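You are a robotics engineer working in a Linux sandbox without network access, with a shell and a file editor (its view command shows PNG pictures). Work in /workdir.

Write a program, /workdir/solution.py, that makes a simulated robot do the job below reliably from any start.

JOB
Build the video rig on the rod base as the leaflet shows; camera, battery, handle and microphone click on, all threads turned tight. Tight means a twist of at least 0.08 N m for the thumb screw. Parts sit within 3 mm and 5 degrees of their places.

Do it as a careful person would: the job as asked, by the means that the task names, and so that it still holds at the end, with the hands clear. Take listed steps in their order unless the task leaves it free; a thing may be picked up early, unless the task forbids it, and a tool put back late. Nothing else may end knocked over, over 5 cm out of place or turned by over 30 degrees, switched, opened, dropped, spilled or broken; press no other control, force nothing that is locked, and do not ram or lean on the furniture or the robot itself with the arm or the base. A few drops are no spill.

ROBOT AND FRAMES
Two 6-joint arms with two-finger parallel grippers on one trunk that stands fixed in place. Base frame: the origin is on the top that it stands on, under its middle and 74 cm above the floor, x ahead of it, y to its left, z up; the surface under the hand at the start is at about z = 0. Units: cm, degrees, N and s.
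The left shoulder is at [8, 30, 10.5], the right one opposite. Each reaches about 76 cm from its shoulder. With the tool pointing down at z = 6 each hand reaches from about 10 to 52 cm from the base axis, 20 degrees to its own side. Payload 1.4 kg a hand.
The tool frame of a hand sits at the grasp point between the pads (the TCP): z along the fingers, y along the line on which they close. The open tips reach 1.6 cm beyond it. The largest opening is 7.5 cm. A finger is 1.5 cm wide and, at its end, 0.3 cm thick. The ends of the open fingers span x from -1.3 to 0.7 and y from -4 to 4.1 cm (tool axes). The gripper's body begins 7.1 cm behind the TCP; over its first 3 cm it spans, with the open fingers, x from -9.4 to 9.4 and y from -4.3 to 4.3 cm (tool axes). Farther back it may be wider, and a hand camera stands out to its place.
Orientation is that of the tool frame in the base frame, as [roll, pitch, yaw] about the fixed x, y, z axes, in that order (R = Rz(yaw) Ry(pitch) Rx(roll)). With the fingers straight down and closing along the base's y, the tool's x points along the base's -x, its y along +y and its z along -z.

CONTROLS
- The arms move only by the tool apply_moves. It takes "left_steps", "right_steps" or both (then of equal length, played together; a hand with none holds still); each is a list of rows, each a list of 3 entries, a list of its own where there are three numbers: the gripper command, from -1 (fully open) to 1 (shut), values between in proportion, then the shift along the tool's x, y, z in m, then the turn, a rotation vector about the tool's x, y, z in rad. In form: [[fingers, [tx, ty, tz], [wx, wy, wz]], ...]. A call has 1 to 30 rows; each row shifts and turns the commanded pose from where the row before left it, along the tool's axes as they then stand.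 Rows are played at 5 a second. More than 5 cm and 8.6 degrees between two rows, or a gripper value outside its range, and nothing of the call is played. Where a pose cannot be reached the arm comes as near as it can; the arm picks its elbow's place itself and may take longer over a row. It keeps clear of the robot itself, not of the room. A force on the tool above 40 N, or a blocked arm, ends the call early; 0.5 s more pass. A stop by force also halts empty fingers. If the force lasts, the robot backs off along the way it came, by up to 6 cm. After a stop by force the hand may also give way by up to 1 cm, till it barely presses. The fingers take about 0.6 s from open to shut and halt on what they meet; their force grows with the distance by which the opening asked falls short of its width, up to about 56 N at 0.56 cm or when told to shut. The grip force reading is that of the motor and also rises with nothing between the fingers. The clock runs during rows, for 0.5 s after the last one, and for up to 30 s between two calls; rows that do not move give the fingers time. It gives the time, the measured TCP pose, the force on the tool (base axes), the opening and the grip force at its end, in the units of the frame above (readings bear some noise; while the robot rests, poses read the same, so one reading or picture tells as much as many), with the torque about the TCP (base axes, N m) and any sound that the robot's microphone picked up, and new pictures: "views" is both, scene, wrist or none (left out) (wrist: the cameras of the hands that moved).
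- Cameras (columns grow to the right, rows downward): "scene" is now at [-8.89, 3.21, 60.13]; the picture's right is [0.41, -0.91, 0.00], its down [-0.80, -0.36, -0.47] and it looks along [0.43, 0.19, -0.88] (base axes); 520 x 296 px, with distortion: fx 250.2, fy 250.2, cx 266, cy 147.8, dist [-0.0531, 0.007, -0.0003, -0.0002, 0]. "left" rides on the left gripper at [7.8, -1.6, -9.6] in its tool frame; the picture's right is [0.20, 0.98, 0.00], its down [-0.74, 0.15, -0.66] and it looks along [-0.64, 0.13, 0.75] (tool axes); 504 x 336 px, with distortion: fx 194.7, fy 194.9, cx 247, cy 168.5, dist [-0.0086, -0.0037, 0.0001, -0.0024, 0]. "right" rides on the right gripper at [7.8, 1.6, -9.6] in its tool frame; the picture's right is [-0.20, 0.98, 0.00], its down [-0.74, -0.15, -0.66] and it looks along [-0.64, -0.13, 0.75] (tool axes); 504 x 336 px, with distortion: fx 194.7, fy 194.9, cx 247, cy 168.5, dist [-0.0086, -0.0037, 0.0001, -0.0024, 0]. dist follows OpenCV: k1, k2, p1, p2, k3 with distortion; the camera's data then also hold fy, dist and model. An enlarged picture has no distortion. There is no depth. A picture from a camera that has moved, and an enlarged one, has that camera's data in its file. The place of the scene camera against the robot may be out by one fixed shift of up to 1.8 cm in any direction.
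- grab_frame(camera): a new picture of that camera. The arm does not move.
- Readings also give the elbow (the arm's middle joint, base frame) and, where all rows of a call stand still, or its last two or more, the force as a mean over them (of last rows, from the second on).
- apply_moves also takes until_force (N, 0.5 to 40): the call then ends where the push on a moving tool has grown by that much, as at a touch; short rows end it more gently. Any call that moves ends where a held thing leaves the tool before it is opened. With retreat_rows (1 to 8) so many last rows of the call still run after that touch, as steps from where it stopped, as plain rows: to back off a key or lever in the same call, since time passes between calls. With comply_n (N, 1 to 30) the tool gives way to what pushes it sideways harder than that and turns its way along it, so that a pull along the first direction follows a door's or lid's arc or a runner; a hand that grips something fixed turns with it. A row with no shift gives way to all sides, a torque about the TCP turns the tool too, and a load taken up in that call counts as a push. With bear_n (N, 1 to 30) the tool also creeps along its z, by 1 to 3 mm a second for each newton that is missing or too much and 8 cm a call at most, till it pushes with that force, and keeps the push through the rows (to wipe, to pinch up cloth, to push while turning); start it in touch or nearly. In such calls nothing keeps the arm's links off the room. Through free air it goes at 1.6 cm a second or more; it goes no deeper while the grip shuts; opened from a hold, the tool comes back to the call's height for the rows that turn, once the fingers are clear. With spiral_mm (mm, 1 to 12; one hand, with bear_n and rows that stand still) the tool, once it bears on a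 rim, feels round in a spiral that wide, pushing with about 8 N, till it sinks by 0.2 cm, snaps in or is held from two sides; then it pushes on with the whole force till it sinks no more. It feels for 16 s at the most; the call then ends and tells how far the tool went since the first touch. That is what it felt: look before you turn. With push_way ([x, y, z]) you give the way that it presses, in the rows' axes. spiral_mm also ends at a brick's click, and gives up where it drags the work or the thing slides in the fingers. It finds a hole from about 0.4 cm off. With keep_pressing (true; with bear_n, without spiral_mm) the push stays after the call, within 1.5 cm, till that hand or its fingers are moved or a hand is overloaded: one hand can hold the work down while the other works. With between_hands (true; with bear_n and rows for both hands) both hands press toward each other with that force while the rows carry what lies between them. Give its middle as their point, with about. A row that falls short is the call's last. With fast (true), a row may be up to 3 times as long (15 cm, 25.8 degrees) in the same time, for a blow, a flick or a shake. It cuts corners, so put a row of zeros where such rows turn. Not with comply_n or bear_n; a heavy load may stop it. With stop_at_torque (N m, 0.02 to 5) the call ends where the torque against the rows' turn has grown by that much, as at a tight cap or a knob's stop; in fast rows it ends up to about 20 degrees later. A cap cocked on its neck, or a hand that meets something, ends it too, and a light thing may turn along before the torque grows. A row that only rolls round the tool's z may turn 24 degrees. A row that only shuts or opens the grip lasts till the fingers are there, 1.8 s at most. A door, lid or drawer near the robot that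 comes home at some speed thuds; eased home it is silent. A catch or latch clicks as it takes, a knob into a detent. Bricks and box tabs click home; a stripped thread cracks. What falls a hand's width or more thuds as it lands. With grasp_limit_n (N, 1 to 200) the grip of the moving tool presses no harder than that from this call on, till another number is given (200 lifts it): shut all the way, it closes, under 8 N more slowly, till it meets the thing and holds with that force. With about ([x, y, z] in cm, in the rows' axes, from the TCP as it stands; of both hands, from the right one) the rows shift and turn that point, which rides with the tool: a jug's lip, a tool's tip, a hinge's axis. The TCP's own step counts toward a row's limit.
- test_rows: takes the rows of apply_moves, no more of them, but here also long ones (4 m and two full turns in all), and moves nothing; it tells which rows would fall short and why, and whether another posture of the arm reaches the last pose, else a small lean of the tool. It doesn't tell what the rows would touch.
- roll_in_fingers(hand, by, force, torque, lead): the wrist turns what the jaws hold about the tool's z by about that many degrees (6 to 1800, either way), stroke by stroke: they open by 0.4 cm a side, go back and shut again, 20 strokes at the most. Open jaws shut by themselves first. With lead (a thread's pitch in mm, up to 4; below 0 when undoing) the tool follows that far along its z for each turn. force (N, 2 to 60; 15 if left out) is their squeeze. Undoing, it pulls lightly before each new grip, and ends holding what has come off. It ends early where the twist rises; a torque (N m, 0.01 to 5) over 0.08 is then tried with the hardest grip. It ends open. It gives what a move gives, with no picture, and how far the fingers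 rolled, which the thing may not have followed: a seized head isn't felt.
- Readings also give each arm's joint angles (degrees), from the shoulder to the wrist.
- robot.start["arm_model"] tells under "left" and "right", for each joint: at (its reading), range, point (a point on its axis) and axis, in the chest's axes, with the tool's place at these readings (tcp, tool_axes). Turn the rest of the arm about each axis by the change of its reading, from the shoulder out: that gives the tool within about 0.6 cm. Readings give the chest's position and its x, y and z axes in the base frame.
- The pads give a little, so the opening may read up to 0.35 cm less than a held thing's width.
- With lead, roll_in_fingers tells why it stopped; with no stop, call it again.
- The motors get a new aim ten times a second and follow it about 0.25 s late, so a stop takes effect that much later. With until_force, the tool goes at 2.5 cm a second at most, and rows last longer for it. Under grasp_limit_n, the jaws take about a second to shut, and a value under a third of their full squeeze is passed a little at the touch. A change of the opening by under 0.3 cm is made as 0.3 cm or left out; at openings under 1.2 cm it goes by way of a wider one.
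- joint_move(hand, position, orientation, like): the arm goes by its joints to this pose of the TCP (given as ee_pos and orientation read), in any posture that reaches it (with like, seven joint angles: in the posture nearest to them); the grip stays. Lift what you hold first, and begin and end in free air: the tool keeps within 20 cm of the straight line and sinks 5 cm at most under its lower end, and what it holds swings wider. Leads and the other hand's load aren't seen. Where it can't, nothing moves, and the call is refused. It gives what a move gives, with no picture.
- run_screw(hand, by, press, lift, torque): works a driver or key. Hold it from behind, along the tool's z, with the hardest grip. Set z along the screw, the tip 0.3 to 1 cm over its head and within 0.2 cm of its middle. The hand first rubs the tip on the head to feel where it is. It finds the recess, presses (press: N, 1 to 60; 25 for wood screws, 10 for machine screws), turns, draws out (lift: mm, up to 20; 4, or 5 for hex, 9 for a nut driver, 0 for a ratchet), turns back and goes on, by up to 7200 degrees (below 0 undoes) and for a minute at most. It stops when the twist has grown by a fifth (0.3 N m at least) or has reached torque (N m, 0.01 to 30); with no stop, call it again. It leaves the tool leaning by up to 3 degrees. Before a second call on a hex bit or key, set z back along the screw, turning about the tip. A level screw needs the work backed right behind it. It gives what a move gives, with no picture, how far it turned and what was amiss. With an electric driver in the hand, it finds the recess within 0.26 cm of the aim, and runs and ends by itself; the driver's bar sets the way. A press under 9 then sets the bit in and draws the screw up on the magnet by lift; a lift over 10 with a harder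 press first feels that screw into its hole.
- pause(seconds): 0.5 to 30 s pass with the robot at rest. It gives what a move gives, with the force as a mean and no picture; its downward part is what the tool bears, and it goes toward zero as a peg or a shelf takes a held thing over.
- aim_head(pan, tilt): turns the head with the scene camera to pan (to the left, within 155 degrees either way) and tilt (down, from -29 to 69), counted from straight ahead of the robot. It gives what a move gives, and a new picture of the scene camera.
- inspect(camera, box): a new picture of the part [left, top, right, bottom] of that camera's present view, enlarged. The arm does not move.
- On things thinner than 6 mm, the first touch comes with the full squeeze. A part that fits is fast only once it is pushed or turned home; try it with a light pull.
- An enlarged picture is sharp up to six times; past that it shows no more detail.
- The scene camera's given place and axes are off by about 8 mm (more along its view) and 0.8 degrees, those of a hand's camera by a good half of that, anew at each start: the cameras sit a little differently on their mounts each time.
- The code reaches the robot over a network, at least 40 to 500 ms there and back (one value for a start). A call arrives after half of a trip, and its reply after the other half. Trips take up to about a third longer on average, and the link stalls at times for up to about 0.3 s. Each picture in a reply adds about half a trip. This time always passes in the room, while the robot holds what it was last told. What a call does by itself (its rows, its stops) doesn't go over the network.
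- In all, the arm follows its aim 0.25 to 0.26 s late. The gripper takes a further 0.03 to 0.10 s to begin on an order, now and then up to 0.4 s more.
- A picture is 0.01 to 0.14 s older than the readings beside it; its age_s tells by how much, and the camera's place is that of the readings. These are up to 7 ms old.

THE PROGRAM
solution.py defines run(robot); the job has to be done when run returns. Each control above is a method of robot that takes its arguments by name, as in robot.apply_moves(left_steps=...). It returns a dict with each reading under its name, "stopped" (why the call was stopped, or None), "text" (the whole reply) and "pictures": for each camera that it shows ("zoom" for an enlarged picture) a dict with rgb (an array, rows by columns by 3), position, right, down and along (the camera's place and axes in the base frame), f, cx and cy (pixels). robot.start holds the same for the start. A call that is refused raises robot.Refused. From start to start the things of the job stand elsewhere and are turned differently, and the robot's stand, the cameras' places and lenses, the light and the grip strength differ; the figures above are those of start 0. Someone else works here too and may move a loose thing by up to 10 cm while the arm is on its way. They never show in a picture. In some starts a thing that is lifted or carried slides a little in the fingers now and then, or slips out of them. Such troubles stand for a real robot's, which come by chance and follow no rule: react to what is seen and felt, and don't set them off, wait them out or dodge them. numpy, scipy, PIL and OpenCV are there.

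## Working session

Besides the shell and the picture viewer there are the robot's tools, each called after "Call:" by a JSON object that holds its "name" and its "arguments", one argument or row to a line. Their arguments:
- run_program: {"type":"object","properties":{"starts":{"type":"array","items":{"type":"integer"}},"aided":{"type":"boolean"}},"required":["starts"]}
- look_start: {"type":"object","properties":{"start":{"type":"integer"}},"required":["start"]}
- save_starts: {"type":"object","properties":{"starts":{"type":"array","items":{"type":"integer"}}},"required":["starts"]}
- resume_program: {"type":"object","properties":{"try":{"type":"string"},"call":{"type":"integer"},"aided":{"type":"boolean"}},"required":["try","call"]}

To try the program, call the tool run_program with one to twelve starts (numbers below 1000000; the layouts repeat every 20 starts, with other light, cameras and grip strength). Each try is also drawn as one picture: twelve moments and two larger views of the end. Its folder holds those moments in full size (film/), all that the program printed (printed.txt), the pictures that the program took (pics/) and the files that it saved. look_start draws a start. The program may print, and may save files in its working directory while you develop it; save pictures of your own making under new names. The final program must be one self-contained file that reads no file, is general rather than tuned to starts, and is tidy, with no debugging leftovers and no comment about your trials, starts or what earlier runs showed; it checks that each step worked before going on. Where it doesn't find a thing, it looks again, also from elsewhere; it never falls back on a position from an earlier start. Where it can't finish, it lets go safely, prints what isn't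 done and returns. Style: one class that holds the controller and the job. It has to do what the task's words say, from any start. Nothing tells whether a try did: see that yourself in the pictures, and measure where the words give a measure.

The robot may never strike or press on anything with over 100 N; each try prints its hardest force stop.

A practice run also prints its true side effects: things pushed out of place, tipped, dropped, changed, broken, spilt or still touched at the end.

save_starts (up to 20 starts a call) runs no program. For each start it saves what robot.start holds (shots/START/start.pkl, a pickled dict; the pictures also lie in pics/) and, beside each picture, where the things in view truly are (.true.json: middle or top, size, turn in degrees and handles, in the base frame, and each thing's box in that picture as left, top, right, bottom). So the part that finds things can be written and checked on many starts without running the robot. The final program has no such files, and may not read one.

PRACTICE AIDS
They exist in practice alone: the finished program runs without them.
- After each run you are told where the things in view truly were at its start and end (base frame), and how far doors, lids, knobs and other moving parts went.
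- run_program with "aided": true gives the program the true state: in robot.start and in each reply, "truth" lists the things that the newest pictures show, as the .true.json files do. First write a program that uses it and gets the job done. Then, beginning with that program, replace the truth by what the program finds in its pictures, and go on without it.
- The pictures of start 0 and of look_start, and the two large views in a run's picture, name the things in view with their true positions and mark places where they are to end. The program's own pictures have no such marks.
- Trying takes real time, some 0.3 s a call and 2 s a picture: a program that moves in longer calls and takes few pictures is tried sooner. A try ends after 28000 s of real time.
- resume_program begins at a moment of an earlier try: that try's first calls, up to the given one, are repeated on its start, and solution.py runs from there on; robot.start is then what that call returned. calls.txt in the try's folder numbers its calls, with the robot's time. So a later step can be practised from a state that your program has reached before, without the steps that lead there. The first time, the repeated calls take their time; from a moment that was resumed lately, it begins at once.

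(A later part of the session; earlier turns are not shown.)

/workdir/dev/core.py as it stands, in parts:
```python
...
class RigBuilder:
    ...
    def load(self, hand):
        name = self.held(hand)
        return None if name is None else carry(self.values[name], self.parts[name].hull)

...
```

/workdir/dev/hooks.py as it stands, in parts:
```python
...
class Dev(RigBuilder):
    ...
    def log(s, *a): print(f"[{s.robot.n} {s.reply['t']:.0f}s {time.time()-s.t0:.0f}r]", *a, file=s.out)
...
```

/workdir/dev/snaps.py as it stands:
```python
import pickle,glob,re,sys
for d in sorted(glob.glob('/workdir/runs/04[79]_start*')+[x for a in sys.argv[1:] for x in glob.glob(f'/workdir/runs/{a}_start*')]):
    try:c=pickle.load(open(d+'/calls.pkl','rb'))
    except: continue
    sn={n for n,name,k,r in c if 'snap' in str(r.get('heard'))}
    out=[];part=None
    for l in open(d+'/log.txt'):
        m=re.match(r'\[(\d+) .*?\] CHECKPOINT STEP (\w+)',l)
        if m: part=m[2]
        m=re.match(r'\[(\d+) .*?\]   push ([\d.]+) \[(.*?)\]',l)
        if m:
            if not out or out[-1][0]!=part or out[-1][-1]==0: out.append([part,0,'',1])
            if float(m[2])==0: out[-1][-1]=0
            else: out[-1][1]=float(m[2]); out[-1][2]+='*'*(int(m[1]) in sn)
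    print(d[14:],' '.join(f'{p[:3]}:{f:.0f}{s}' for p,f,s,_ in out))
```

```bash
cd /workdir/dev; (timeout 560 python3 blind.py 049_start1 470 see 2>&1 | tail -5) & (timeout 560 python3 blind.py 049_start1 470 flaky 2>&1 | tail -5) & wait; for m in see flaky; do grep TROUBLE /tmp/blind$m/log.txt | cut -c1-200 | head -20; grep "BUG\|CRASH" /tmp/blind$m/log.txt | head; grep "DONE" /tmp/blind$m/log.txt | cut -c1-80; done
```

```text
see left [] 0
  File "sol", line 2512, in build
  File "sol", line 2645, in persist
  File "sol", line 2469, in persist
  File "sol", line 2643, in wrapped
SystemError: patience
[513 1269s 8r] DONE lens support lens support error 0.13 []
[587 1314s 13r] DONE camera camera error 1.10 []
[655 1352s 16r] DONE hood hood error 0.19 []
[769 1431s 19r] DONE green filter green filter error 0.75 []
[883 1510s 21r] DONE orange filter orange filter error 0.75 []
[971 1560s 27r] DONE battery battery error 1.08 []
[1043 1603s 35r] DONE handle handle error 1.00 []
[1113 1644s 43r] DONE microphone microphone error 1.01 []
[514 1270s 8r] TROUBLE  the lens support did not stay where it was put ['fit', 'fit', 'fetch', 'bring', 'put', 'put', 'leave', 'leave']
[663 1357s 15r] TROUBLE  the hood did not stay where it was put ['fit', 'fit', 'fetch', 'bring', 'put', 'put', 'leave', 'leave']
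[733 1403s 17r] TROUBLE  the green filter is not where it was ['fit', 'fit', 'adjust', 'seize']
[783 1438s 18r] TROUBLE  the green filter is not where it was ['fit', 'fit', 'adjust', 'seize']
[797 1447s 18r] TROUBLE  the green filter is not where it was ['fit', 'fit', 'adjust', 'seize']
[847 1482s 19r] TROUBLE  the green filter is not where it was ['fit', 'fit', 'adjust', 'seize']
[953 1553s 21r] TROUBLE  the orange filter is not to be seen in the fingers ['fit', 'fit', 'fetch', 'bring', 'put', 'put', 'present']
[1039 1610s 22r] TROUBLE  the orange filter did not stay where it was put ['fit', 'fit', 'adjust', 'leave', 'leave']
[1111 1659s 24r] TROUBLE  the orange filter is not where it was ['fit', 'fit', 'adjust', 'seize']
[1123 1666s 24r] TROUBLE  the orange filter is not where it was ['fit', 'fit', 'adjust', 'seize']
[1133 1672s 25r] TROUBLE  the orange filter is not where it was ['fit', 'fit', 'adjust', 'seize']
[1238 1741s 29r] TROUBLE  the battery is not where it was ['fit', 'fit', 'fetch', 'bring', 'pick', 'pick', 'seize']
[1292 1772s 35r] TROUBLE  the battery is not to be seen in the fingers ['fit', 'fit', 'fetch', 'bring', 'put', 'put', 'present']
[1325 1789s 43r] TROUBLE  the battery is not where it was ['fit', 'fit', 'fetch', 'bring', 'pick', 'pick', 'seize']
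[1398 1837s 50r] TROUBLE  the battery was not found ['fit', 'fit', 'fetch']
[521 1274s 8r] DONE lens support lens support error 0.13 []
[595 1319s 12r] DONE camera camera error 1.10 []
[670 1361s 15r] DONE hood hood error 0.19 []
[928 1540s 20r] DONE green filter green filter error 0.75 []
[1212 1728s 26r] DONE orange filter orange filter error 0.75 []
```

Call:
{"name": "run_program", "arguments": {
  "starts": [20,22,24,25,27,28,29,30,31,33,34,38],
  "aided": true
}}

```text
start 20: the program ran to its end; ended at 2871 s after 1102 calls; force stops 0; side effects: none; picture: runs/050_start20/film.png
truly, at the start (base frame, cm): rig rod middle [22.4, 24.1, 1.5], turned 30.0 degrees; rig rod middle [43.2, 45.0, 1.5], turned 75.0 degrees; matte box hood middle [17.1, 50.2, 6.1], turned 13.0 degrees; orange filter slide middle [38.0, 27.8, 5.8], turned -90.0 degrees; green filter slide middle [38.0, 22.2, 5.8], turned -90.0 degrees; thumb screw middle [35.2, 31.6, 1.8], turned 60.0 degrees; thumb screw middle [45.5, 19.2, 1.7], turned 169.0 degrees; box camera middle [12.5, -15.3, 3.1], turned 138.0 degrees; block battery middle [36.7, -24.6, 2.8], turned -144.0 degrees; top handle middle [44.6, -15.3, 2.1], turned -174.0 degrees; rig microphone middle [36.7, -4.6, 2.0], turned 79.0 degrees; white lead middle [37.0, -33.0, 0.3]; green lead middle [37.0, -36.5, 0.3]; yellow lead middle [37.0, -40.0, 0.3]; white plug middle [54.0, -33.0, 0.6], turned -90.0 degrees; green plug middle [54.3, -36.4, 0.6], turned -90.0 degrees
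truly, at the end (base frame, cm): rig rod middle [22.0, 17.5, 2.9], turned -90.0 degrees; lens support middle [24.9, 18.3, 3.6], turned 90.0 degrees; matte box hood middle [25.1, 23.9, 6.8], turned -90.0 degrees; orange filter slide middle [25.2, 23.5, 9.3], turned -91.0 degrees; green filter slide middle [25.1, 21.6, 9.3], turned -90.0 degrees; thumb screw middle [21.9, 14.4, 5.2], turned 124.0 degrees; thumb screw middle [27.9, 14.4, 5.2], turned 63.0 degrees; box camera middle [24.9, 11.7, 8.1], turned -90.0 degrees; block battery middle [25.0, 0.9, 8.0], turned -90.0 degrees; top handle middle [25.0, 7.8, 14.4], turned -89.0 degrees; rig microphone middle [25.0, 7.2, 19.1], turned -90.0 degrees; red plug middle [20.0, 65.0, 0.6], turned -90.0 degrees
left [] troubles 1

start 22: the program ran to its end; ended at 2678 s after 1060 calls; force stops 0; side effects: none; picture: runs/050_start22/film.png
truly, at the start (base frame, cm): rig rod middle [22.6, 32.5, 1.5], turned -17.0 degrees; rig rod middle [44.7, 42.6, 1.5], turned -47.0 degrees; lens support middle [22.4, 22.6, 2.8], turned -24.0 degrees; matte box hood middle [24.3, 51.6, 6.1], turned -47.0 degrees; orange filter slide middle [43.0, 27.8, 5.8], turned -90.0 degrees; green filter slide middle [43.0, 22.2, 5.8], turned -90.0 degrees; thumb screw middle [50.7, 4.2, 1.8], turned -70.0 degrees; thumb screw middle [36.9, 25.9, 1.8], turned -1.0 degrees; box camera middle [22.3, -21.2, 3.6], turned -54.0 degrees; block battery middle [52.1, -15.6, 2.6], turned 0.0 degrees; top handle middle [43.4, -19.0, 2.1], turned -39.0 degrees; rig microphone middle [49.0, -6.0, 2.2], turned 6.0 degrees; white lead middle [42.0, -33.0, 0.3]; green lead middle [42.0, -36.5, 0.3]; yellow lead middle [42.0, -40.0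, 0.3]; video rig work board middle [35.5, 13.5, 1.5], turned -90.0 degrees
truly, at the end (base frame, cm): rig rod middle [27.0, 17.5, 2.9], turned -91.0 degrees; lens support middle [30.0, 18.4, 3.6], turned -90.0 degrees; matte box hood middle [30.1, 23.9, 6.8], turned -90.0 degrees; orange filter slide middle [30.2, 23.3, 9.3], turned -90.0 degrees; green filter slide middle [30.2, 21.5, 9.3], turned -90.0 degrees; thumb screw middle [27.0, 14.4, 5.2], turned 77.0 degrees; box camera middle [30.0, 11.7, 8.1], turned -90.0 degrees; block battery middle [30.0, 0.9, 8.0], turned -89.0 degrees; top handle middle [30.0, 7.8, 14.4], turned -90.0 degrees; rig microphone middle [30.0, 7.2, 19.1], turned -90.0 degrees
left [] troubles 0

start 24: the program ran to its end; ended at 2785 s after 1159 calls; force stops 0; side effects: none; picture: runs/050_start24/film.png
truly, at the start (base frame, cm): rig rod middle [30.8, 23.0, 1.5], turned -28.0 degrees; rig rod middle [45.2, 46.9, 1.5], turned -52.0 degrees; lens support middle [32.6, 50.3, 2.8], turned -83.0 degrees; matte box hood middle [29.8, 38.0, 6.1], turned 159.0 degrees; orange filter slide middle [43.0, 22.8, 5.8], turned -90.0 degrees; green filter slide middle [43.0, 17.2, 5.8], turned -90.0 degrees; thumb screw middle [41.5, -3.2, 1.8], turned -156.0 degrees; thumb screw middle [45.6, 27.6, 1.8], turned -127.0 degrees; box camera middle [22.2, -22.0, 3.6], turned 15.0 degrees; block battery middle [46.1, -29.0, 2.8], turned 169.0 degrees; top handle middle [46.7, -13.8, 2.1], turned 172.0 degrees; rig microphone middle [48.2, 4.2, 2.0], turned -97.0 degrees; white lead middle [42.0, -38.0, 0.3]; green lead middle [42.0, -41.5, 0.3]; yellow lead middle [42.0, -45.0, 0.3]; white plug middle [25.0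, -38.0, 0.6], turned -90.0 degrees
truly, at the end (base frame, cm): rig rod middle [26.9, 12.4, 2.9], turned -89.0 degrees; lens support middle [29.9, 13.3, 3.6], turned -90.0 degrees; matte box hood middle [29.8, 18.8, 6.8], turned -89.0 degrees; orange filter slide middle [29.8, 18.4, 9.3], turned -89.0 degrees; green filter slide middle [29.8, 16.6, 9.3], turned -89.0 degrees; thumb screw middle [27.0, 9.3, 5.2], turned -84.0 degrees; box camera middle [29.9, 6.6, 8.1], turned -89.0 degrees; block battery middle [30.0, -4.2, 8.0], turned -90.0 degrees; top handle middle [30.0, 2.7, 14.4], turned -89.0 degrees; rig microphone middle [30.0, 2.1, 19.1], turned -89.0 degrees
left [] troubles 2

start 25: the program ran to its end; ended at 2407 s after 1016 calls; force stops 0; side effects: none; picture: runs/050_start25/film.png
truly, at the start (base frame, cm): rig rod middle [22.6, 33.3, 1.5], turned -141.0 degrees; rig rod middle [46.4, 55.6, 1.5], turned -164.0 degrees; lens support middle [24.4, 23.4, 2.8], turned 89.0 degrees; matte box hood middle [22.9, 54.4, 6.1], turned 61.0 degrees; orange filter slide middle [43.0, 32.8, 5.8], turned -90.0 degrees; green filter slide middle [43.0, 27.2, 5.8], turned -90.0 degrees; thumb screw middle [48.0, 20.9, 1.8], turned -170.0 degrees; thumb screw middle [39.3, 8.7, 1.8], turned -90.0 degrees; box camera middle [12.7, -12.1, 2.8], turned 71.0 degrees; block battery middle [43.5, -16.0, 2.8], turned 179.0 degrees; top handle middle [37.0, -8.0, 3.8], turned -90.0 degrees; rig microphone middle [40.0, 15.9, 2.0], turned -108.0 degrees; white lead middle [42.0, -28.0, 0.3]; green lead middle [42.0, -31.5, 0.3]; yellow lead middle [42.0, -35.0, 0.3]; video rig work board middle [35.5, 18.5, 1.5], turned -90.0 degrees
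truly, at the end (base frame, cm): rig rod middle [33.1, 22.5, 2.9], turned -91.0 degrees; rig rod middle [27.1, 22.5, 2.9], turned 89.0 degrees; lens support middle [30.0, 23.3, 3.6], turned 90.0 degrees; matte box hood middle [30.2, 28.9, 6.8], turned -90.0 degrees; orange filter slide middle [30.2, 28.5, 9.3], turned -90.0 degrees; green filter slide middle [30.2, 26.8, 9.3], turned -90.0 degrees; thumb screw middle [27.0, 19.4, 5.2], turned 165.0 degrees; box camera middle [30.0, 16.7, 8.1], turned -90.0 degrees; block battery middle [30.0, 5.9, 8.0], turned -90.0 degrees; top handle middle [30.0, 12.8, 14.4], turned -90.0 degrees; rig microphone middle [30.0, 12.2, 19.1], turned -90.0 degrees; red plug middle [25.0, 70.0, 0.6], turned -90.0 degrees; blue plug middle [25.0, 66.0, 0.6], turned -90.0 degrees
left [] troubles 0

start 27: the program ran to its end; ended at 3692 s after 1337 calls; force stops 0; side effects: none; picture: runs/050_start27/film.png
truly, at the start (base frame, cm): rig rod middle [23.1, 26.0, 1.5], turned 24.0 degrees; rig rod middle [46.3, 15.4, 1.5], turned -62.0 degrees; lens support middle [28.1, 4.6, 2.8], turned -113.0 degrees; matte box hood middle [22.1, 12.5, 6.1], turned 101.0 degrees; orange filter slide middle [43.0, 2.8, 5.8], turned -90.0 degrees; green filter slide middle [43.0, -2.8, 5.8], turned -90.0 degrees; thumb screw middle [55.5, -1.6, 0.9], turned -178.0 degrees; thumb screw middle [50.1, -14.5, 1.8], turned -100.0 degrees; box camera middle [17.9, -43.2, 3.1], turned 144.0 degrees; block battery middle [44.8, -53.2, 2.8], turned -91.0 degrees; top handle middle [41.0, -41.9, 2.1], turned 38.0 degrees; rig microphone middle [45.3, -32.1, 2.3], turned -23.0 degrees; blue lead middle [42.0, 36.0, 0.3]; red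 lead middle [42.0, 40.0, 0.3]; rod base middle [30.0, -18.0, 2.8], turned -90.0 degrees; blue plug middle [25.0, 36.0, 0.6], turned -90.0 degrees
truly, at the end (base frame, cm): rig rod middle [27.0, -7.5, 2.9], turned -90.0 degrees; rig rod middle [33.0, -7.5, 2.9], turned -90.0 degrees; lens support middle [30.0, -6.6, 3.6], turned -90.0 degrees; matte box hood middle [30.0, -1.1, 6.8], turned -89.0 degrees; orange filter slide middle [30.0, -1.5, 9.3], turned -89.0 degrees; green filter slide middle [30.1, -3.3, 9.3], turned -90.0 degrees; thumb screw middle [27.0, -10.6, 5.2], turned -116.0 degrees; thumb screw middle [33.0, -10.6, 5.2], turned 120.0 degrees; box camera middle [30.0, -13.3, 8.1], turned -90.0 degrees; block battery middle [30.0, -24.1, 8.0], turned -90.0 degrees; top handle middle [30.0, -17.2, 14.4], turned -90.0 degrees; rig microphone middle [30.0, -17.8, 19.1], turned -89.0 degrees
truly, parts that move: door lever turns from 0 (shut) to 40 (open) degrees: -0 at the start, -0 to -0 on the way, -0 at the end
left [] troubles 3

start 28: the program ran to its end; ended at 3040 s after 1146 calls; force stops 0; side effects: none; picture: runs/050_start28/film.png
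truly, at the start (base frame, cm): rig rod middle [22.1, 21.1, 1.5], turned 149.0 degrees; rig rod middle [44.3, 24.1, 1.5], turned 85.0 degrees; lens support middle [29.7, 9.9, 2.8], turned 105.0 degrees; matte box hood middle [22.4, 35.3, 6.1], turned 68.0 degrees; orange filter slide middle [43.0, 12.8, 5.8], turned -90.0 degrees; green filter slide middle [43.0, 7.2, 5.8], turned -90.0 degrees; thumb screw middle [38.7, -20.9, 1.8], turned -167.0 degrees; thumb screw middle [37.7, 2.1, 1.8], turned -153.0 degrees; box camera middle [22.8, -30.1, 3.6], turned -177.0 degrees; block battery middle [52.2, -26.8, 2.6], turned 0.0 degrees; top handle middle [37.0, -28.0, 3.8], turned -90.0 degrees; rig microphone middle [43.9, -10.4, 2.1], turned 1.0 degrees; blue lead middle [42.0, 46.0, 0.3]; white lead middle [42.0, -48.0, 0.3]; red lead middle [42.0, 50.0, 0.3]; green lead middle [42.0, -51.5, 0.3]
truly, at the end (base frame, cm): rig rod middle [27.1, 2.5, 2.9], turned 89.0 degrees; rig rod middle [33.1, 2.5, 2.9], turned 89.0 degrees; lens support middle [30.1, 3.3, 3.6], turned 89.0 degrees; matte box hood middle [30.1, 8.9, 6.8], turned -90.0 degrees; orange filter slide middle [30.2, 8.4, 9.3], turned -90.0 degrees; green filter slide middle [30.1, 6.6, 9.3], turned -90.0 degrees; thumb screw middle [27.0, -0.6, 5.2], turned 127.0 degrees; box camera middle [30.0, -3.3, 8.1], turned -90.0 degrees; block battery middle [30.0, -14.1, 8.0], turned -90.0 degrees; top handle middle [30.0, -7.2, 14.4], turned -90.0 degrees; rig microphone middle [30.0, -7.8, 19.1], turned -87.0 degrees
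left [] troubles 0

start 29: the program ran to its end; ended at 2895 s after 1059 calls; force stops 0; side effects: none; picture: runs/050_start29/film.png
truly, at the start (base frame, cm): rig rod middle [26.7, 8.8, 1.5], turned -118.0 degrees; rig rod middle [47.9, 28.4, 1.5], turned -163.0 degrees; lens support middle [35.4, 29.0, 2.8], turned -128.0 degrees; matte box hood middle [22.9, 32.6, 6.1], turned 61.0 degrees; orange filter slide middle [43.0, 12.8, 5.8], turned -90.0 degrees; green filter slide middle [43.0, 7.2, 5.8], turned -90.0 degrees; thumb screw middle [49.8, -4.6, 1.8], turned 161.0 degrees; thumb screw middle [37.8, 18.3, 1.8], turned -76.0 degrees; box camera middle [20.6, -28.3, 3.6], turned -116.0 degrees; block battery middle [52.3, -27.4, 2.6], turned 0.0 degrees; top handle middle [38.1, -31.4, 2.1], turned -170.0 degrees; rig microphone middle [46.0, -19.1, 3.3], turned -90.0 degrees; blue lead middle [42.0, 46.0, 0.3]; white lead middle [42.0, -48.0, 0.3]; red lead middle [42.0, 50.0, 0.3]; blue plug middle [25.0, 46.0, 0.6], turned -90.0 degrees
truly, at the end (base frame, cm): rig rod middle [33.0, 2.5, 2.9], turned -91.0 degrees; rig rod middle [27.0, 2.5, 2.9], turned 89.0 degrees; lens support middle [30.1, 3.3, 3.6], turned -90.0 degrees; matte box hood middle [30.1, 8.9, 6.8], turned -90.0 degrees; orange filter slide middle [30.2, 8.4, 9.3], turned -89.0 degrees; green filter slide middle [30.2, 6.7, 9.3], turned -89.0 degrees; thumb screw middle [27.0, -0.7, 5.2], turned 146.0 degrees; box camera middle [30.0, -3.4, 8.1], turned -90.0 degrees; block battery middle [30.0, -14.2, 8.0], turned -90.0 degrees; top handle middle [30.0, -7.3, 14.4], turned -90.0 degrees; rig microphone middle [30.0, -7.9, 19.1], turned -89.0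 degrees
left [] troubles 0

start 30: the program ran to its end; ended at 3363 s after 1223 calls; force stops 0; side effects: none; picture: runs/050_start30/film.png
truly, at the start (base frame, cm): rig rod middle [33.6, 20.0, 2.3], turned -90.0 degrees; rig rod middle [46.3, 22.7, 1.5], turned -174.0 degrees; lens support middle [24.0, 27.9, 2.8], turned -103.0 degrees; matte box hood middle [22.9, 17.8, 6.1], turned 82.0 degrees; orange filter slide middle [43.0, 2.8, 5.8], turned -90.0 degrees; green filter slide middle [43.0, -2.8, 5.8], turned -90.0 degrees; thumb screw middle [49.4, 0.9, 1.8], turned -162.0 degrees; thumb screw middle [49.7, -14.5, 1.8], turned -163.0 degrees; box camera middle [20.8, -40.5, 3.6], turned 42.0 degrees; block battery middle [44.2, -41.5, 2.8], turned -178.0 degrees; top handle middle [42.7, -51.4, 2.1], turned -138.0 degrees; rig microphone middle [50.7, -33.0, 1.7], turned -87.0 degrees; blue lead middle [42.0, 36.0, 0.3]; red lead middle [42.0, 40.0, 0.3]; rod base middle [30.0, -18.0, 2.8], turned -90.0 degrees; blue plug middle [25.0, 36.0, 0.6], turned -90.0 degrees
truly, at the end (base frame, cm): rig rod middle [33.0, -7.5, 2.9], turned -91.0 degrees; rig rod middle [27.0, -7.5, 2.9], turned 89.0 degrees; lens support middle [30.1, -6.6, 3.6], turned 90.0 degrees; matte box hood middle [30.1, -1.0, 6.8], turned -90.0 degrees; orange filter slide middle [30.2, -1.5, 9.3], turned -90.0 degrees; green filter slide middle [30.2, -3.2, 9.3], turned -90.0 degrees; thumb screw middle [33.0, -10.6, 5.2], turned 129.0 degrees; thumb screw middle [27.0, -10.6, 5.2], turned 169.0 degrees; box camera middle [30.0, -13.3, 8.1], turned -90.0 degrees; block battery middle [30.0, -24.1, 8.0], turned -90.0 degrees; top handle middle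 [30.0, -17.2, 14.4], turned -90.0 degrees; rig microphone middle [30.0, -17.8, 19.1], turned -87.0 degrees
truly, parts that move: door lever turns from 0 (shut) to 40 (open) degrees: -0 at the start, -0 to -0 on the way, -0 at the end
left [] troubles 3

start 31: the program ran to its end; ended at 3144 s after 1106 calls; force stops 0; side effects: none; picture: runs/050_start31/film.png
truly, at the start (base frame, cm): rig rod middle [33.6, 30.0, 2.3], turned -90.0 degrees; rig rod middle [42.5, 24.5, 1.5], turned -84.0 degrees; lens support middle [26.6, 33.1, 2.8], turned -145.0 degrees; matte box hood middle [23.5, 11.6, 6.1], turned 54.0 degrees; orange filter slide middle [43.0, 12.8, 5.8], turned -90.0 degrees; green filter slide middle [43.0, 7.2, 5.8], turned -90.0 degrees; thumb screw middle [39.2, -6.0, 1.8], turned -168.0 degrees; thumb screw middle [40.9, -3.3, 1.8], turned -163.0 degrees; box camera middle [26.4, -42.9, 3.6], turned 6.0 degrees; block battery middle [45.8, -33.2, 2.8], turned -124.0 degrees; top handle middle [37.2, -37.3, 2.1], turned -90.0 degrees; rig microphone middle [51.6, 0.0, 1.7], turned -77.0 degrees; blue lead middle [42.0, 46.0, 0.3]; white lead middle [42.0, -48.0, 0.3]; red lead middle [42.0, 50.0, 0.3]; blue plug middle [25.0, 46.0, 0.6], turned -90.0 degrees
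truly, at the end (base frame, cm): rig rod middle [33.1, 2.5, 2.9], turned 89.0 degrees; rig rod middle [27.1, 2.5, 2.9], turned 89.0 degrees; lens support middle [30.1, 3.5, 3.6], turned -90.0 degrees; matte box hood middle [30.2, 8.9, 6.8], turned -90.0 degrees; orange filter slide middle [30.2, 8.5, 9.3], turned -90.0 degrees; green filter slide middle [30.2, 6.6, 9.3], turned -90.0 degrees; thumb screw middle [33.0, -0.6, 5.2], turned 44.0 degrees; thumb screw middle [27.0, -0.6, 5.2], turned 26.0 degrees; box camera middle [30.0, -3.3, 8.1], turned -90.0 degrees; block battery middle [30.0, -14.1, 8.0], turned -90.0 degrees; top handle middle [30.0, -7.2, 14.4], turned -90.0 degrees; rig microphone middle [30.0, -7.8, 19.1], turned -89.0 degrees
left [] troubles 1

start 33: the program ran to its end; ended at 2603 s after 1064 calls; force stops 0; side effects: none; picture: runs/050_start33/film.png
truly, at the start (base frame, cm): rig rod middle [33.6, 40.0, 2.3], turned -90.0 degrees; rig rod middle [44.3, 46.9, 1.5], turned 180.0 degrees; lens support middle [28.5, 21.7, 2.8], turned -125.0 degrees; matte box hood middle [22.0, 43.1, 6.1], turned -104.0 degrees; orange filter slide middle [43.0, 22.8, 5.8], turned -90.0 degrees; green filter slide middle [43.0, 17.2, 5.8], turned -90.0 degrees; thumb screw middle [44.0, 0.8, 1.7], turned -87.0 degrees; thumb screw middle [36.0, 23.3, 1.8], turned 151.0 degrees; box camera middle [22.9, -20.6, 3.6], turned 175.0 degrees; block battery middle [45.1, -24.7, 2.8], turned -167.0 degrees; top handle middle [36.3, -33.9, 1.9], turned -12.0 degrees; rig microphone middle [45.5, -12.6, 2.3], turned -29.0 degrees; white lead middle [42.0, -38.0, 0.3]; green lead middle [42.0, -41.5, 0.3]; yellow lead middle [42.0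, -45.0, 0.3]; white plug middle [25.0, -38.0, 0.6], turned -90.0 degrees
truly, at the end (base frame, cm): rig rod middle [27.0, 12.5, 2.9], turned 89.0 degrees; lens support middle [30.0, 13.4, 3.6], turned -90.0 degrees; matte box hood middle [30.2, 18.9, 6.8], turned -91.0 degrees; orange filter slide middle [30.2, 18.4, 9.3], turned -91.0 degrees; green filter slide middle [30.2, 16.7, 9.3], turned -91.0 degrees; thumb screw middle [27.0, 9.4, 5.2], turned -117.0 degrees; box camera middle [30.0, 6.7, 8.1], turned -90.0 degrees; block battery middle [30.0, -4.1, 8.0], turned -90.0 degrees; top handle middle [30.0, 2.8, 14.4], turned -90.0 degrees; rig microphone middle [30.0, 2.2, 19.1], turned -90.0 degrees
left [] troubles 0

start 34: the program ran to its end; ended at 3164 s after 1304 calls; force stops 0; side effects: none; picture: runs/050_start34/film.png
truly, at the start (base frame, cm): rig rod middle [23.5, -7.9, 1.5], turned 1.0 degrees; rig rod middle [44.3, 11.5, 1.5], turned -105.0 degrees; lens support middle [22.8, 11.5, 2.8], turned 38.0 degrees; matte box hood middle [33.7, 18.8, 6.1], turned 94.0 degrees; orange filter slide middle [43.0, -7.2, 5.8], turned -90.0 degrees; green filter slide middle [43.0, -12.8, 5.8], turned -90.0 degrees; thumb screw middle [49.7, -8.7, 1.8], turned -77.0 degrees; thumb screw middle [50.1, -20.3, 1.8], turned 150.0 degrees; box camera middle [17.4, -52.9, 3.3], turned -9.0 degrees; block battery middle [45.1, -49.9, 2.8], turned -160.0 degrees; top handle middle [42.1, -56.7, 2.1], turned -179.0 degrees; rig microphone middle [43.6, -32.7, 2.0], turned -1.0 degrees; red lead middle [42.0, 30.0, 0.3]; blue lead middle [42.0, 26.0, 0.3]; rod base middle [30.0, -28.0, 2.8], turned -90.0 degrees; video rig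 work board middle [35.5, -21.5, 1.5], turned -90.0 degrees
truly, at the end (base frame, cm): rig rod middle [27.2, -17.5, 2.9], turned -91.0 degrees; lens support middle [30.2, -16.6, 3.6], turned -91.0 degrees; matte box hood middle [30.3, -11.1, 6.8], turned -91.0 degrees; orange filter slide middle [30.3, -11.5, 9.3], turned -91.0 degrees; green filter slide middle [30.3, -13.3, 9.3], turned -91.0 degrees; thumb screw middle [27.1, -20.6, 5.2], turned -157.0 degrees; box camera middle [30.1, -23.3, 8.1], turned -91.0 degrees; block battery middle [30.0, -34.1, 8.0], turned -90.0 degrees; top handle middle [30.1, -27.2, 14.4], turned -91.0 degrees; rig microphone middle [30.1, -27.8, 19.1], turned -91.0 degrees; yellow plug middle [23.9, -75.1, 0.7], turned -90.0 degrees; green plug middle [24.7, -71.4, 0.6], turned -90.0 degrees
truly, parts that move: door lever turns from 0 (shut) to 40 (open) degrees: -0 at the start, -0 to -0 on the way, -0 at the end
left [] troubles 0

start 38: the program ran to its end; ended at 3218 s after 1302 calls; force stops 0; side effects: none; picture: runs/050_start38/film.png
truly, at the start (base frame, cm): rig rod middle [27.2, 28.0, 1.5], turned -135.0 degrees; rig rod middle [40.3, 11.9, 1.5], turned 50.0 degrees; lens support middle [29.4, 1.0, 2.8], turned 140.0 degrees; matte box hood middle [21.0, 13.5, 6.1], turned -166.0 degrees; orange filter slide middle [43.0, 2.8, 5.8], turned -90.0 degrees; green filter slide middle [43.0, -2.8, 5.8], turned -90.0 degrees; thumb screw middle [40.1, -10.7, 1.8], turned -62.0 degrees; thumb screw middle [49.8, -10.2, 1.8], turned -109.0 degrees; box camera middle [22.5, -45.3, 3.6], turned -58.0 degrees; block battery middle [38.7, -49.0, 2.8], turned 176.0 degrees; top handle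 middle [45.1, -41.3, 2.1], turned -169.0 degrees; rig microphone middle [49.3, -31.7, 2.0], turned 2.0 degrees; blue lead middle [42.0, 36.0, 0.3]; red lead middle [42.0, 40.0, 0.3]; rod base middle [30.0, -18.0, 2.8], turned -90.0 degrees; blue plug middle [25.0, 36.0, 0.6], turned -90.0 degrees
truly, at the end (base frame, cm): rig rod middle [27.0, -7.5, 2.9], turned 90.0 degrees; lens support middle [30.0, -6.7, 3.6], turned 90.0 degrees; matte box hood middle [29.9, -1.1, 6.8], turned -90.0 degrees; orange filter slide middle [29.9, -1.6, 9.3], turned -90.0 degrees; green filter slide middle [29.9, -3.3, 9.3], turned -90.0 degrees; thumb screw middle [27.0, -10.7, 5.2], turned -33.0 degrees; box camera middle [30.0, -13.4, 8.1], turned -90.0 degrees; block battery middle [30.0, -24.2, 8.0], turned -90.0 degrees; top handle middle [30.0, -17.3, 14.4], turned -90.0 degrees; rig microphone middle [30.0, -17.9, 19.1], turned -88.0 degrees
left [] troubles 4
```

```bash
cd /workdir/dev; python3 snaps.py 050; python3 fin.py 050; for s in 20 22 24 25 27 28 29 30 31 33 34 38; do echo "== $s"; grep "TROUBLE\|CRASH" ../runs/050_start$s/log.txt | cut -c1-200; done; cp ../solution.py /workdir/dev/sol050.py; cp -r ../src ../src_050
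```

```text
047_start0 cam:19* bat:19* han:9* mic:24*
047_start1 
047_start10 
047_start11 cam:19* bat:14* han:19* mic:34 mic:34 mic:34
047_start12 
047_start2 cam:19* bat:14* han:9* mic:34 mic:34 mic:34
047_start4 cam:19* bat:14* han:9* mic:34 mic:34 mic:34
047_start5 cam:19* bat:14* han:19* mic:19*
047_start6 cam:19* bat:19* han:19* mic:14*
047_start7 
047_start8 cam:19* bat:19* han:19* mic:19*
047_start9 cam:19* bat:14* han:9* mic:19*
049_start1 cam:19* bat:19* han:14* mic:19*
049_start10 cam:19*
049_start12 cam:19* bat:14* han:14* mic:34 mic:34 mic:34
049_start13 cam:14* bat:14*
049_start14 cam:24* bat:9* han:14*
049_start15 cam:19* bat:14* han:19* mic:34 mic:34 mic:34
049_start16 cam:24* bat:14* han:9* mic:34 mic:34 mic:34 mic:34 mic:34 mic:34
049_start17 cam:19* bat:14* han:14* mic:34 mic:34 mic:34 mic:34
049_start18 
049_start19 cam:19* bat:19* han:19* mic:34 mic:34 mic:34
049_start3 cam:19* bat:14* han:14* mic:19*
049_start7 cam:19* bat:19* han:9* mic:19
050_start20 cam:19* bat:14* han:14* mic:24*
050_start22 cam:14* bat:14* han:14* mic:19*
050_start24 cam:19* bat:14* han:14* mic:24*
050_start25 cam:19* bat:19* han:19* mic:19*
050_start27 cam:24* bat:9* han:19* mic:19*
050_start28 cam:14* bat:19* han:14* mic:19*
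050_start29 cam:19* bat:14* han:14* mic:19*
050_start30 cam:19* bat:19* han:14* mic:19*
050_start31 cam:24* bat:19* han:14* mic:24*
050_start33 cam:19* bat:9* han:14* mic:19*
050_start34 cam:19* bat:14* han:14* mic:19*
050_start38 cam:19* bat:14* han:14* mic:19*
20 base[25.0, 7.0] -90.0 | filsli [0.2 0.1 0. ]
22 base[30.0, 7.0] -90.0 | filsli [ 0.2 -0.1  0. ] | filsli [ 0.2 -0.1  0. ]
24 base[30.0, 1.9] -90.0 | rigrod [-0.1  0.1 -0.1] | boxhoo [-0.2  0.   0. ] | filsli [-0.2  0.1  0. ] | filsli [-0.2  0.1  0. ]
25 base[30.0, 12.0] -90.0 | boxhoo [0.2 0.  0. ] | filsli [0.2 0.1 0. ] | filsli [0.2 0.2 0. ]
27 base[30.0, -18.0] -90.0
28 base[30.0, -8.0] -90.0 | filsli [0.2 0.  0. ]
29 base[30.0, -8.1] -90.0 | filsli [0.2 0.1 0. ] | filsli [0.2 0.2 0. ]
30 base[30.0, -18.0] -90.0 | filsli [0.2 0.1 0. ] | filsli [0.2 0.2 0. ]
31 base[30.0, -8.0] -90.0 | boxhoo [0.2 0.  0. ] | filsli [0.2 0.1 0. ] | filsli [0.2 0.  0. ]
33 base[30.0, 2.0] -90.0 | boxhoo [0.2 0.  0. ] | filsli [0.2 0.  0. ] | filsli [0.2 0.1 0. ]
34 base[30.1, -28.0] -90.0 | boxhoo [0.2 0.  0. ] | filsli [0.2 0.1 0. ] | filsli [0.2 0.1 0. ]
38 base[30.0, -18.1] -90.0 | filsli [-0.1  0.2  0. ]
rig rod [ 0.03  0.02 -0.1 ] [0.06 0.04 0.  ]
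matte box hood [0.08 0.03 0.  ] [0.12 0.04 0.  ]
orange filter slide [0.12 0.07 0.  ] [0.14 0.06 0.  ]
green filter slide [0.12 0.09 0.  ] [0.13 0.1  0.  ]
thumb screw [-0.01 -0.    0.  ] [0.03 0.   0.  ]
box camera [-0.02 -0.    0.  ] [0.04 0.   0.  ]
block battery [-0.01 -0.    0.  ] [0.03 0.   0.  ]
top handle [0. 0. 0.] [0. 0. 0.]
rig microphone [0. 0. 0.] [0. 0. 0.]
lens support [ 0.03 -0.02  0.  ] [0.07 0.06 0.  ]
== 20
[313 936s 1277r] TROUBLE  the thumb screw 2 is not where it was ['fit', 'fit', 'fetch', 'bring', 'pick', 'pick', 'seize']
== 22
== 24
[145 414s 682r] TROUBLE  the rod 2 is not where it was ['fit', 'fit', 'fetch', 'bring', 'pick', 'pick', 'seize']
[576 1528s 1982r] TROUBLE  the lens support is not where it was ['fit', 'fit', 'fetch', 'bring', 'pick', 'pick', 'seize']
== 25
== 27
[383 1159s 1492r] TROUBLE  no way to bring the near thumb screw to its place ['fit', 'fit', 'fetch']
[395 1210s 1541r] TROUBLE  no way to bring the near thumb screw to its place ['fit', 'fit', 'fetch']
[407 1261s 1604r] TROUBLE  no way to bring the near thumb screw to its place ['fit', 'fit', 'fetch']
== 28
== 29
== 30
[67 242s 400r] TROUBLE  a move was stopped: stopped in row 6 (left hand): the held thing left the tool; the commanded pose is now the measured one ['fit', 'fit', 'fetch', 'bring', 'pick', 'pick', 'sli
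[139 442s 643r] TROUBLE  a move was stopped: stopped in row 12 (left hand): the held thing left the tool; the commanded pose is now the measured one ['fit', 'fit', 'fetch', 'bring', 'put', 'put', 'pre
[162 506s 710r] TROUBLE  a move was stopped: stopped in row 8 (left hand): the held thing left the tool; the commanded pose is now the measured one ['fit', 'fit', 'fetch', 'bring', 'pick', 'pick', 'sl
== 31
== 33
== 34
== 38
[191 532s 804r] TROUBLE  out of the left arm's reach ['fit', 'fit', 'fetch', 'bring', 'put', 'put', 'finish', 'deepen', 'advance', 'advance', 'line']
[197 538s 816r] TROUBLE  out of the left arm's reach ['fit', 'fit', 'adjust', 'finish', 'deepen', 'advance', 'advance', 'line']
[693 1821s 2225r] TROUBLE  a move was stopped: stopped in row 8 (right hand): the held thing left the tool; the commanded pose is now the measured one ['fit', 'fit', 'fetch', 'bring', 'put', 'put', 'p
[1041 2609s 3079r] TROUBLE  the right hand has met something ['fit', 'fit', 'fetch', 'bring', 'pick', 'pick', 'seize', 'slide', 'drive']
```

View /workdir/runs/050_start34/film.png

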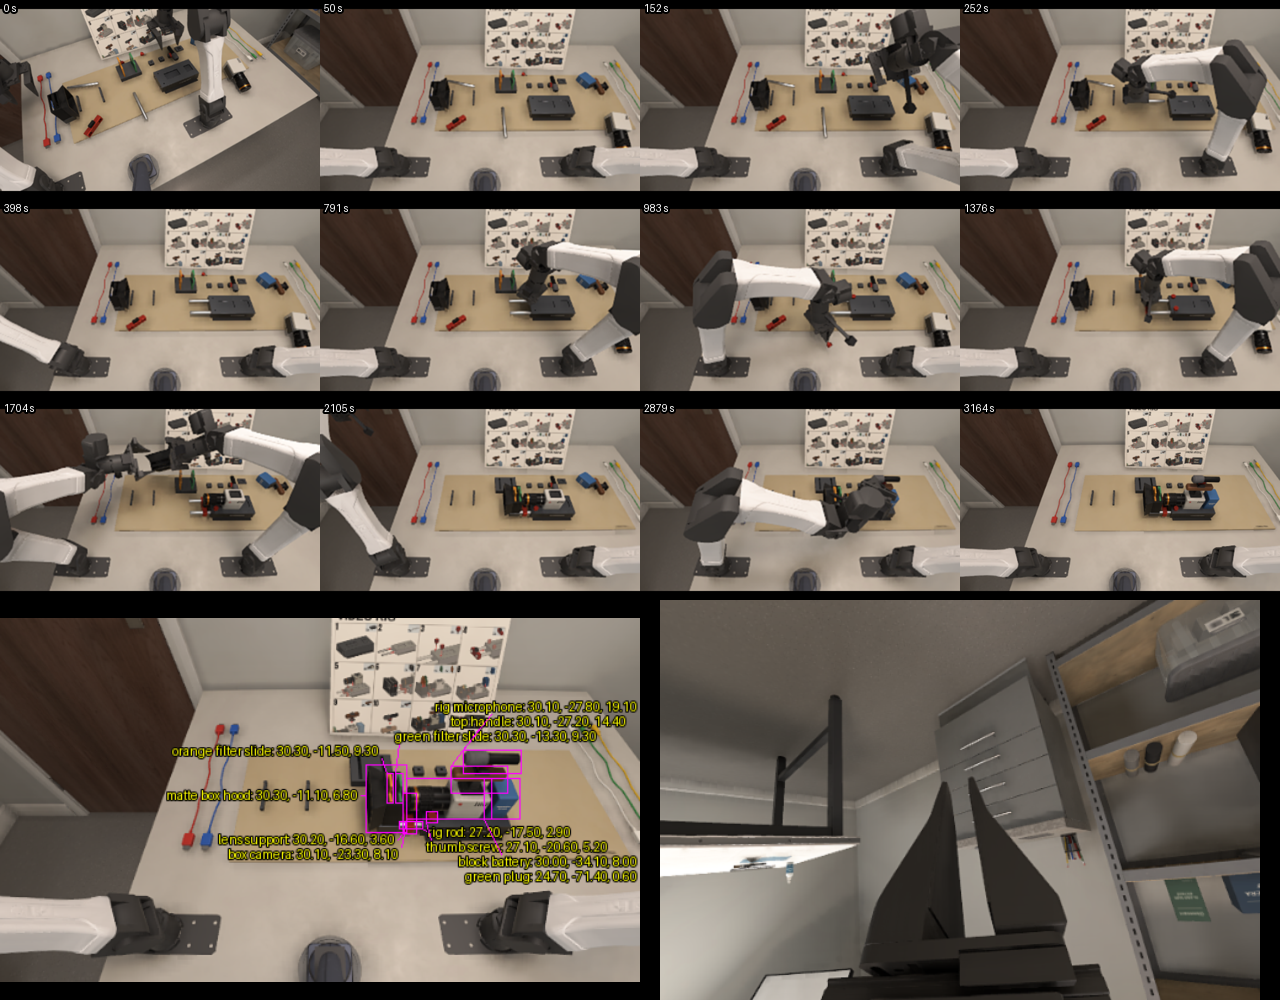

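```bash
cd /workdir/dev; cat fin.py; cat > t52.py <<'EOF'
import pickle,sys,re,numpy as np
np.set_printoptions(suppress=True,precision=2,linewidth=200)
for s in map(int,sys.argv[2:]):
    run=f'/workdir/runs/{sys.argv[1]}_start{s}'
    c=pickle.load(open(run+'/calls.pkl','rb'))
    marks=[(int(m.group(1)),m.group(2)) for m in re.finditer(r'^\[(\d+) .*?\] DONE (\w+ \w+)',open(run+'/log.txt').read(),re.M)]
    hands={m.group(2):m.group(1) for m in re.finditer(r'PUT .*? (left|right) (\w+ \w+)',open(run+'/log.txt').read())}
    print('==',s)
    last={}
    base=None
    it=iter(marks);nx=next(it)
    for n,name,k,r in c:
        for t in r.get('truth') or []:
            if t['name']=='rod base': base=t
            if 'centre' in t and base is not None:
                d=np.array(t['centre'])-base['centre']
                if t['name']=='rig rod' and abs(d[1]-10.5)<.5 and abs(abs(d[0])-3)<.5: last['far' if d[0]>0 else 'near']=(round(d[0]-np.sign(d[0])*3,2),round((t['yaw']%180)-90,1))
                if t['name'] in('lens support','matte box hood','green filter slide','orange filter slide') and abs(d[0])<.6 and 10<d[1]<18: last[t['name'][:5]]=(round(d[0],2),round(d[1],2),round((t['yaw']%180)-90,1))
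        while nx and n>=nx[0]:
            if nx[1].split()[0] not in('battery','handle','camera'): print('  ',nx[1][:9].ljust(9),hands.get(nx[1],'?')[0],' '.join(f'{k}{tuple(map(float,v))}' for k,v in last.items()))
            nx=next(it,None)
EOF
python3 t52.py 050 25 34 24
```

```text
"true end places relative to the base, from an aided run's last replies"
import pickle,glob,sys,numpy as np,collections
np.set_printoptions(suppress=True,linewidth=190,precision=2)
NOM={'rig rod':(3,10.5,3),'thumb screw':(3,7.4,5.2),'lens support':(0,11.4,3.6),'box camera':(0,4.7,8.1),'matte box hood':(0,16.9,6.8),'green filter slide':(0,14.6,9.3),'orange filter slide':(0,16.4,9.3),'block battery':(0,-6.1,8),'top handle':(0,.8,14.4),'rig microphone':(0,.2,19.1)}
tot=collections.defaultdict(list)
for run in sorted(glob.glob(f'/workdir/runs/{sys.argv[1]}_*')):
    last={}
    for c in pickle.load(open(run+'/calls.pkl','rb')):
        for t in c[3].get('truth') or []:
            if 'centre' in t: last[t['name'],t['centre'][0]>last.get(('rod base',0),{'centre':[0]})['centre'][0] if t['name'] in('rig rod','thumb screw') else 0]=t
    if ('rig microphone',0) not in last or last['rig microphone',0]['centre'][2]<15: continue
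    b=last['rod base',0];a=np.radians((b['yaw']+45)%90-45);R=np.array([[np.cos(a),np.sin(a),0],[-np.sin(a),np.cos(a),0],[0,0,1]]);out=f"{run[-2:]} base{b['centre'][:2]} {b['yaw']}"
    for (n,side),t in last.items():
        if n in NOM:
            d=R@(np.array(t['centre'])-[*b['centre'][:2],0])-np.array(NOM[n])*[1 if side else -1,1,1];tot[n].append(d)
            if np.linalg.norm(d)>.17: out+=f' | {n.split()[-2][:3]}{n.split()[-1][:3]} {d}'
    print(out)
for n,v in tot.items(): print(n,np.mean(v,0),np.std(v,0))
== 25
   far rod   l far(0.0, 0.0)
   near rod  l far(0.0, 0.0) near(0.0, 0.0)
   far thumb l far(0.0, 0.0) near(0.0, 0.0)
   near thum l far(0.0, 0.0) near(0.0, 0.0)
   lens supp l far(0.0, 1.0) near(0.0, 0.0) lens (-0.1, 11.3, 0.0)
   hood hood ? far(0.0, 0.0) near(0.0, 0.0) lens (0.0, 11.3, 0.0) matte(0.1, 16.9, 0.0)
   green fil l far(0.0, -1.0) near(0.0, -1.0) lens (0.0, 11.3, 0.0) matte(0.1, 16.9, 0.0) green(0.2, 14.7, 0.0)
   orange fi l far(0.1, -1.0) near(0.1, -1.0) lens (0.0, 11.3, 0.0) matte(0.2, 16.9, 0.0) green(0.2, 14.7, 0.0) orang(0.2, 16.5, 0.0)
   microphon ? far(0.1, -1.0) near(0.1, -1.0) lens (0.0, 11.3, 0.0) matte(0.2, 16.9, 0.0) green(0.2, 14.8, 0.0) orang(0.2, 16.5, 0.0)
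== 34
   far rod   r far(0.0, 0.0)
   near rod  l far(0.0, 0.0) near(0.0, 0.0)
   far thumb r far(0.0, 0.0) near(0.0, 0.0)
   near thum r far(0.0, 0.0) near(0.0, 0.0)
   lens supp r far(0.0, 0.0) near(0.0, 0.0) lens (-0.1, 11.3, 0.0)
   hood hood ? far(0.1, -1.0) near(0.1, -1.0) lens (0.0, 11.3, -1.0) matte(0.2, 16.9, 0.0)
   green fil r far(0.1, -1.0) near(0.1, -1.0) lens (0.0, 11.3, -1.0) matte(0.2, 16.9, 0.0) green(0.2, 14.7, 0.0)
   orange fi r far(0.1, -1.0) near(0.0, -1.0) lens (0.0, 11.3, -1.0) matte(0.1, 16.9, 0.0) green(0.1, 14.7, 0.0) orang(0.1, 16.5, 0.0)
   hood hood ? far(0.0, -1.0) near(0.0, -1.0) lens (0.0, 11.3, -1.0) matte(0.1, 16.9, 0.0) green(0.1, 14.7, 0.0) orang(0.1, 16.4, 0.0)
   green fil r far(0.0, -1.0) near(0.0, -1.0) lens (0.0, 11.3, -1.0) matte(0.1, 17.0, 0.0) green(0.2, 14.7, 0.0) orang(0.1, 16.5, 0.0)
   hood hood ? far(0.1, -1.0) near(0.0, -1.0) lens (0.0, 11.3, -1.0) matte(0.1, 16.9, -1.0) green(0.2, 14.6, -1.0) orang(0.1, 16.4, -1.0)
   green fil r far(0.1, -1.0) near(0.0, -1.0) lens (0.0, 11.3, -1.0) matte(0.1, 16.9, -1.0) green(0.1, 14.6, -1.0) orang(0.2, 16.4, -1.0)
   microphon ? far(0.1, -1.0) near(0.0, -1.0) lens (0.0, 11.3, -1.0) matte(0.2, 16.9, -1.0) green(0.1, 14.6, -1.0) orang(0.2, 16.5, -1.0)
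   green fil r far(0.1, -1.0) near(0.0, -1.0) lens (0.0, 11.4, -1.0) matte(0.2, 16.9, -1.0) green(0.2, 14.6, -1.0) orang(0.2, 16.5, -1.0)
   green fil r far(0.1, -1.0) near(0.0, -1.0) lens (0.0, 11.4, -1.0) matte(0.2, 16.9, -1.0) green(0.2, 14.6, -1.0) orang(0.2, 16.5, -1.0)
   green fil r far(0.1, -1.0) near(0.1, -1.0) lens (0.1, 11.4, -1.0) matte(0.2, 16.9, -1.0) green(0.2, 14.7, -1.0) orang(0.2, 16.5, -1.0)
== 24
   far rod   l far(0.0, 1.0)
   near rod  l far(-0.1, 1.0) near(0.0, 0.0)
   far thumb l far(-0.1, 1.0) near(0.0, 0.0)
   near thum l far(-0.1, 1.0) near(-0.1, 0.0)
   lens supp l far(0.0, 0.0) near(0.0, 0.0) lens (0.0, 11.4, 0.0)
   hood hood ? far(-0.1, 1.0) near(-0.1, 1.0) lens (-0.1, 11.4, 0.0) matte(-0.2, 16.9, 1.0)
   green fil l far(-0.1, 1.0) near(-0.1, 1.0) lens (-0.1, 11.4, 0.0) matte(-0.2, 16.9, 1.0) green(-0.3, 14.7, 1.0)
   orange fi l far(-0.1, 1.0) near(-0.1, 1.0) lens (-0.1, 11.4, 0.0) matte(-0.2, 16.9, 1.0) green(-0.2, 14.7, 1.0) orang(-0.2, 16.5, 1.0)
   microphon ? far(-0.1, 1.0) near(-0.1, 1.0) lens (-0.1, 11.4, 0.0) matte(-0.2, 16.9, 1.0) green(-0.2, 14.7, 1.0) orang(-0.2, 16.5, 1.0)
```

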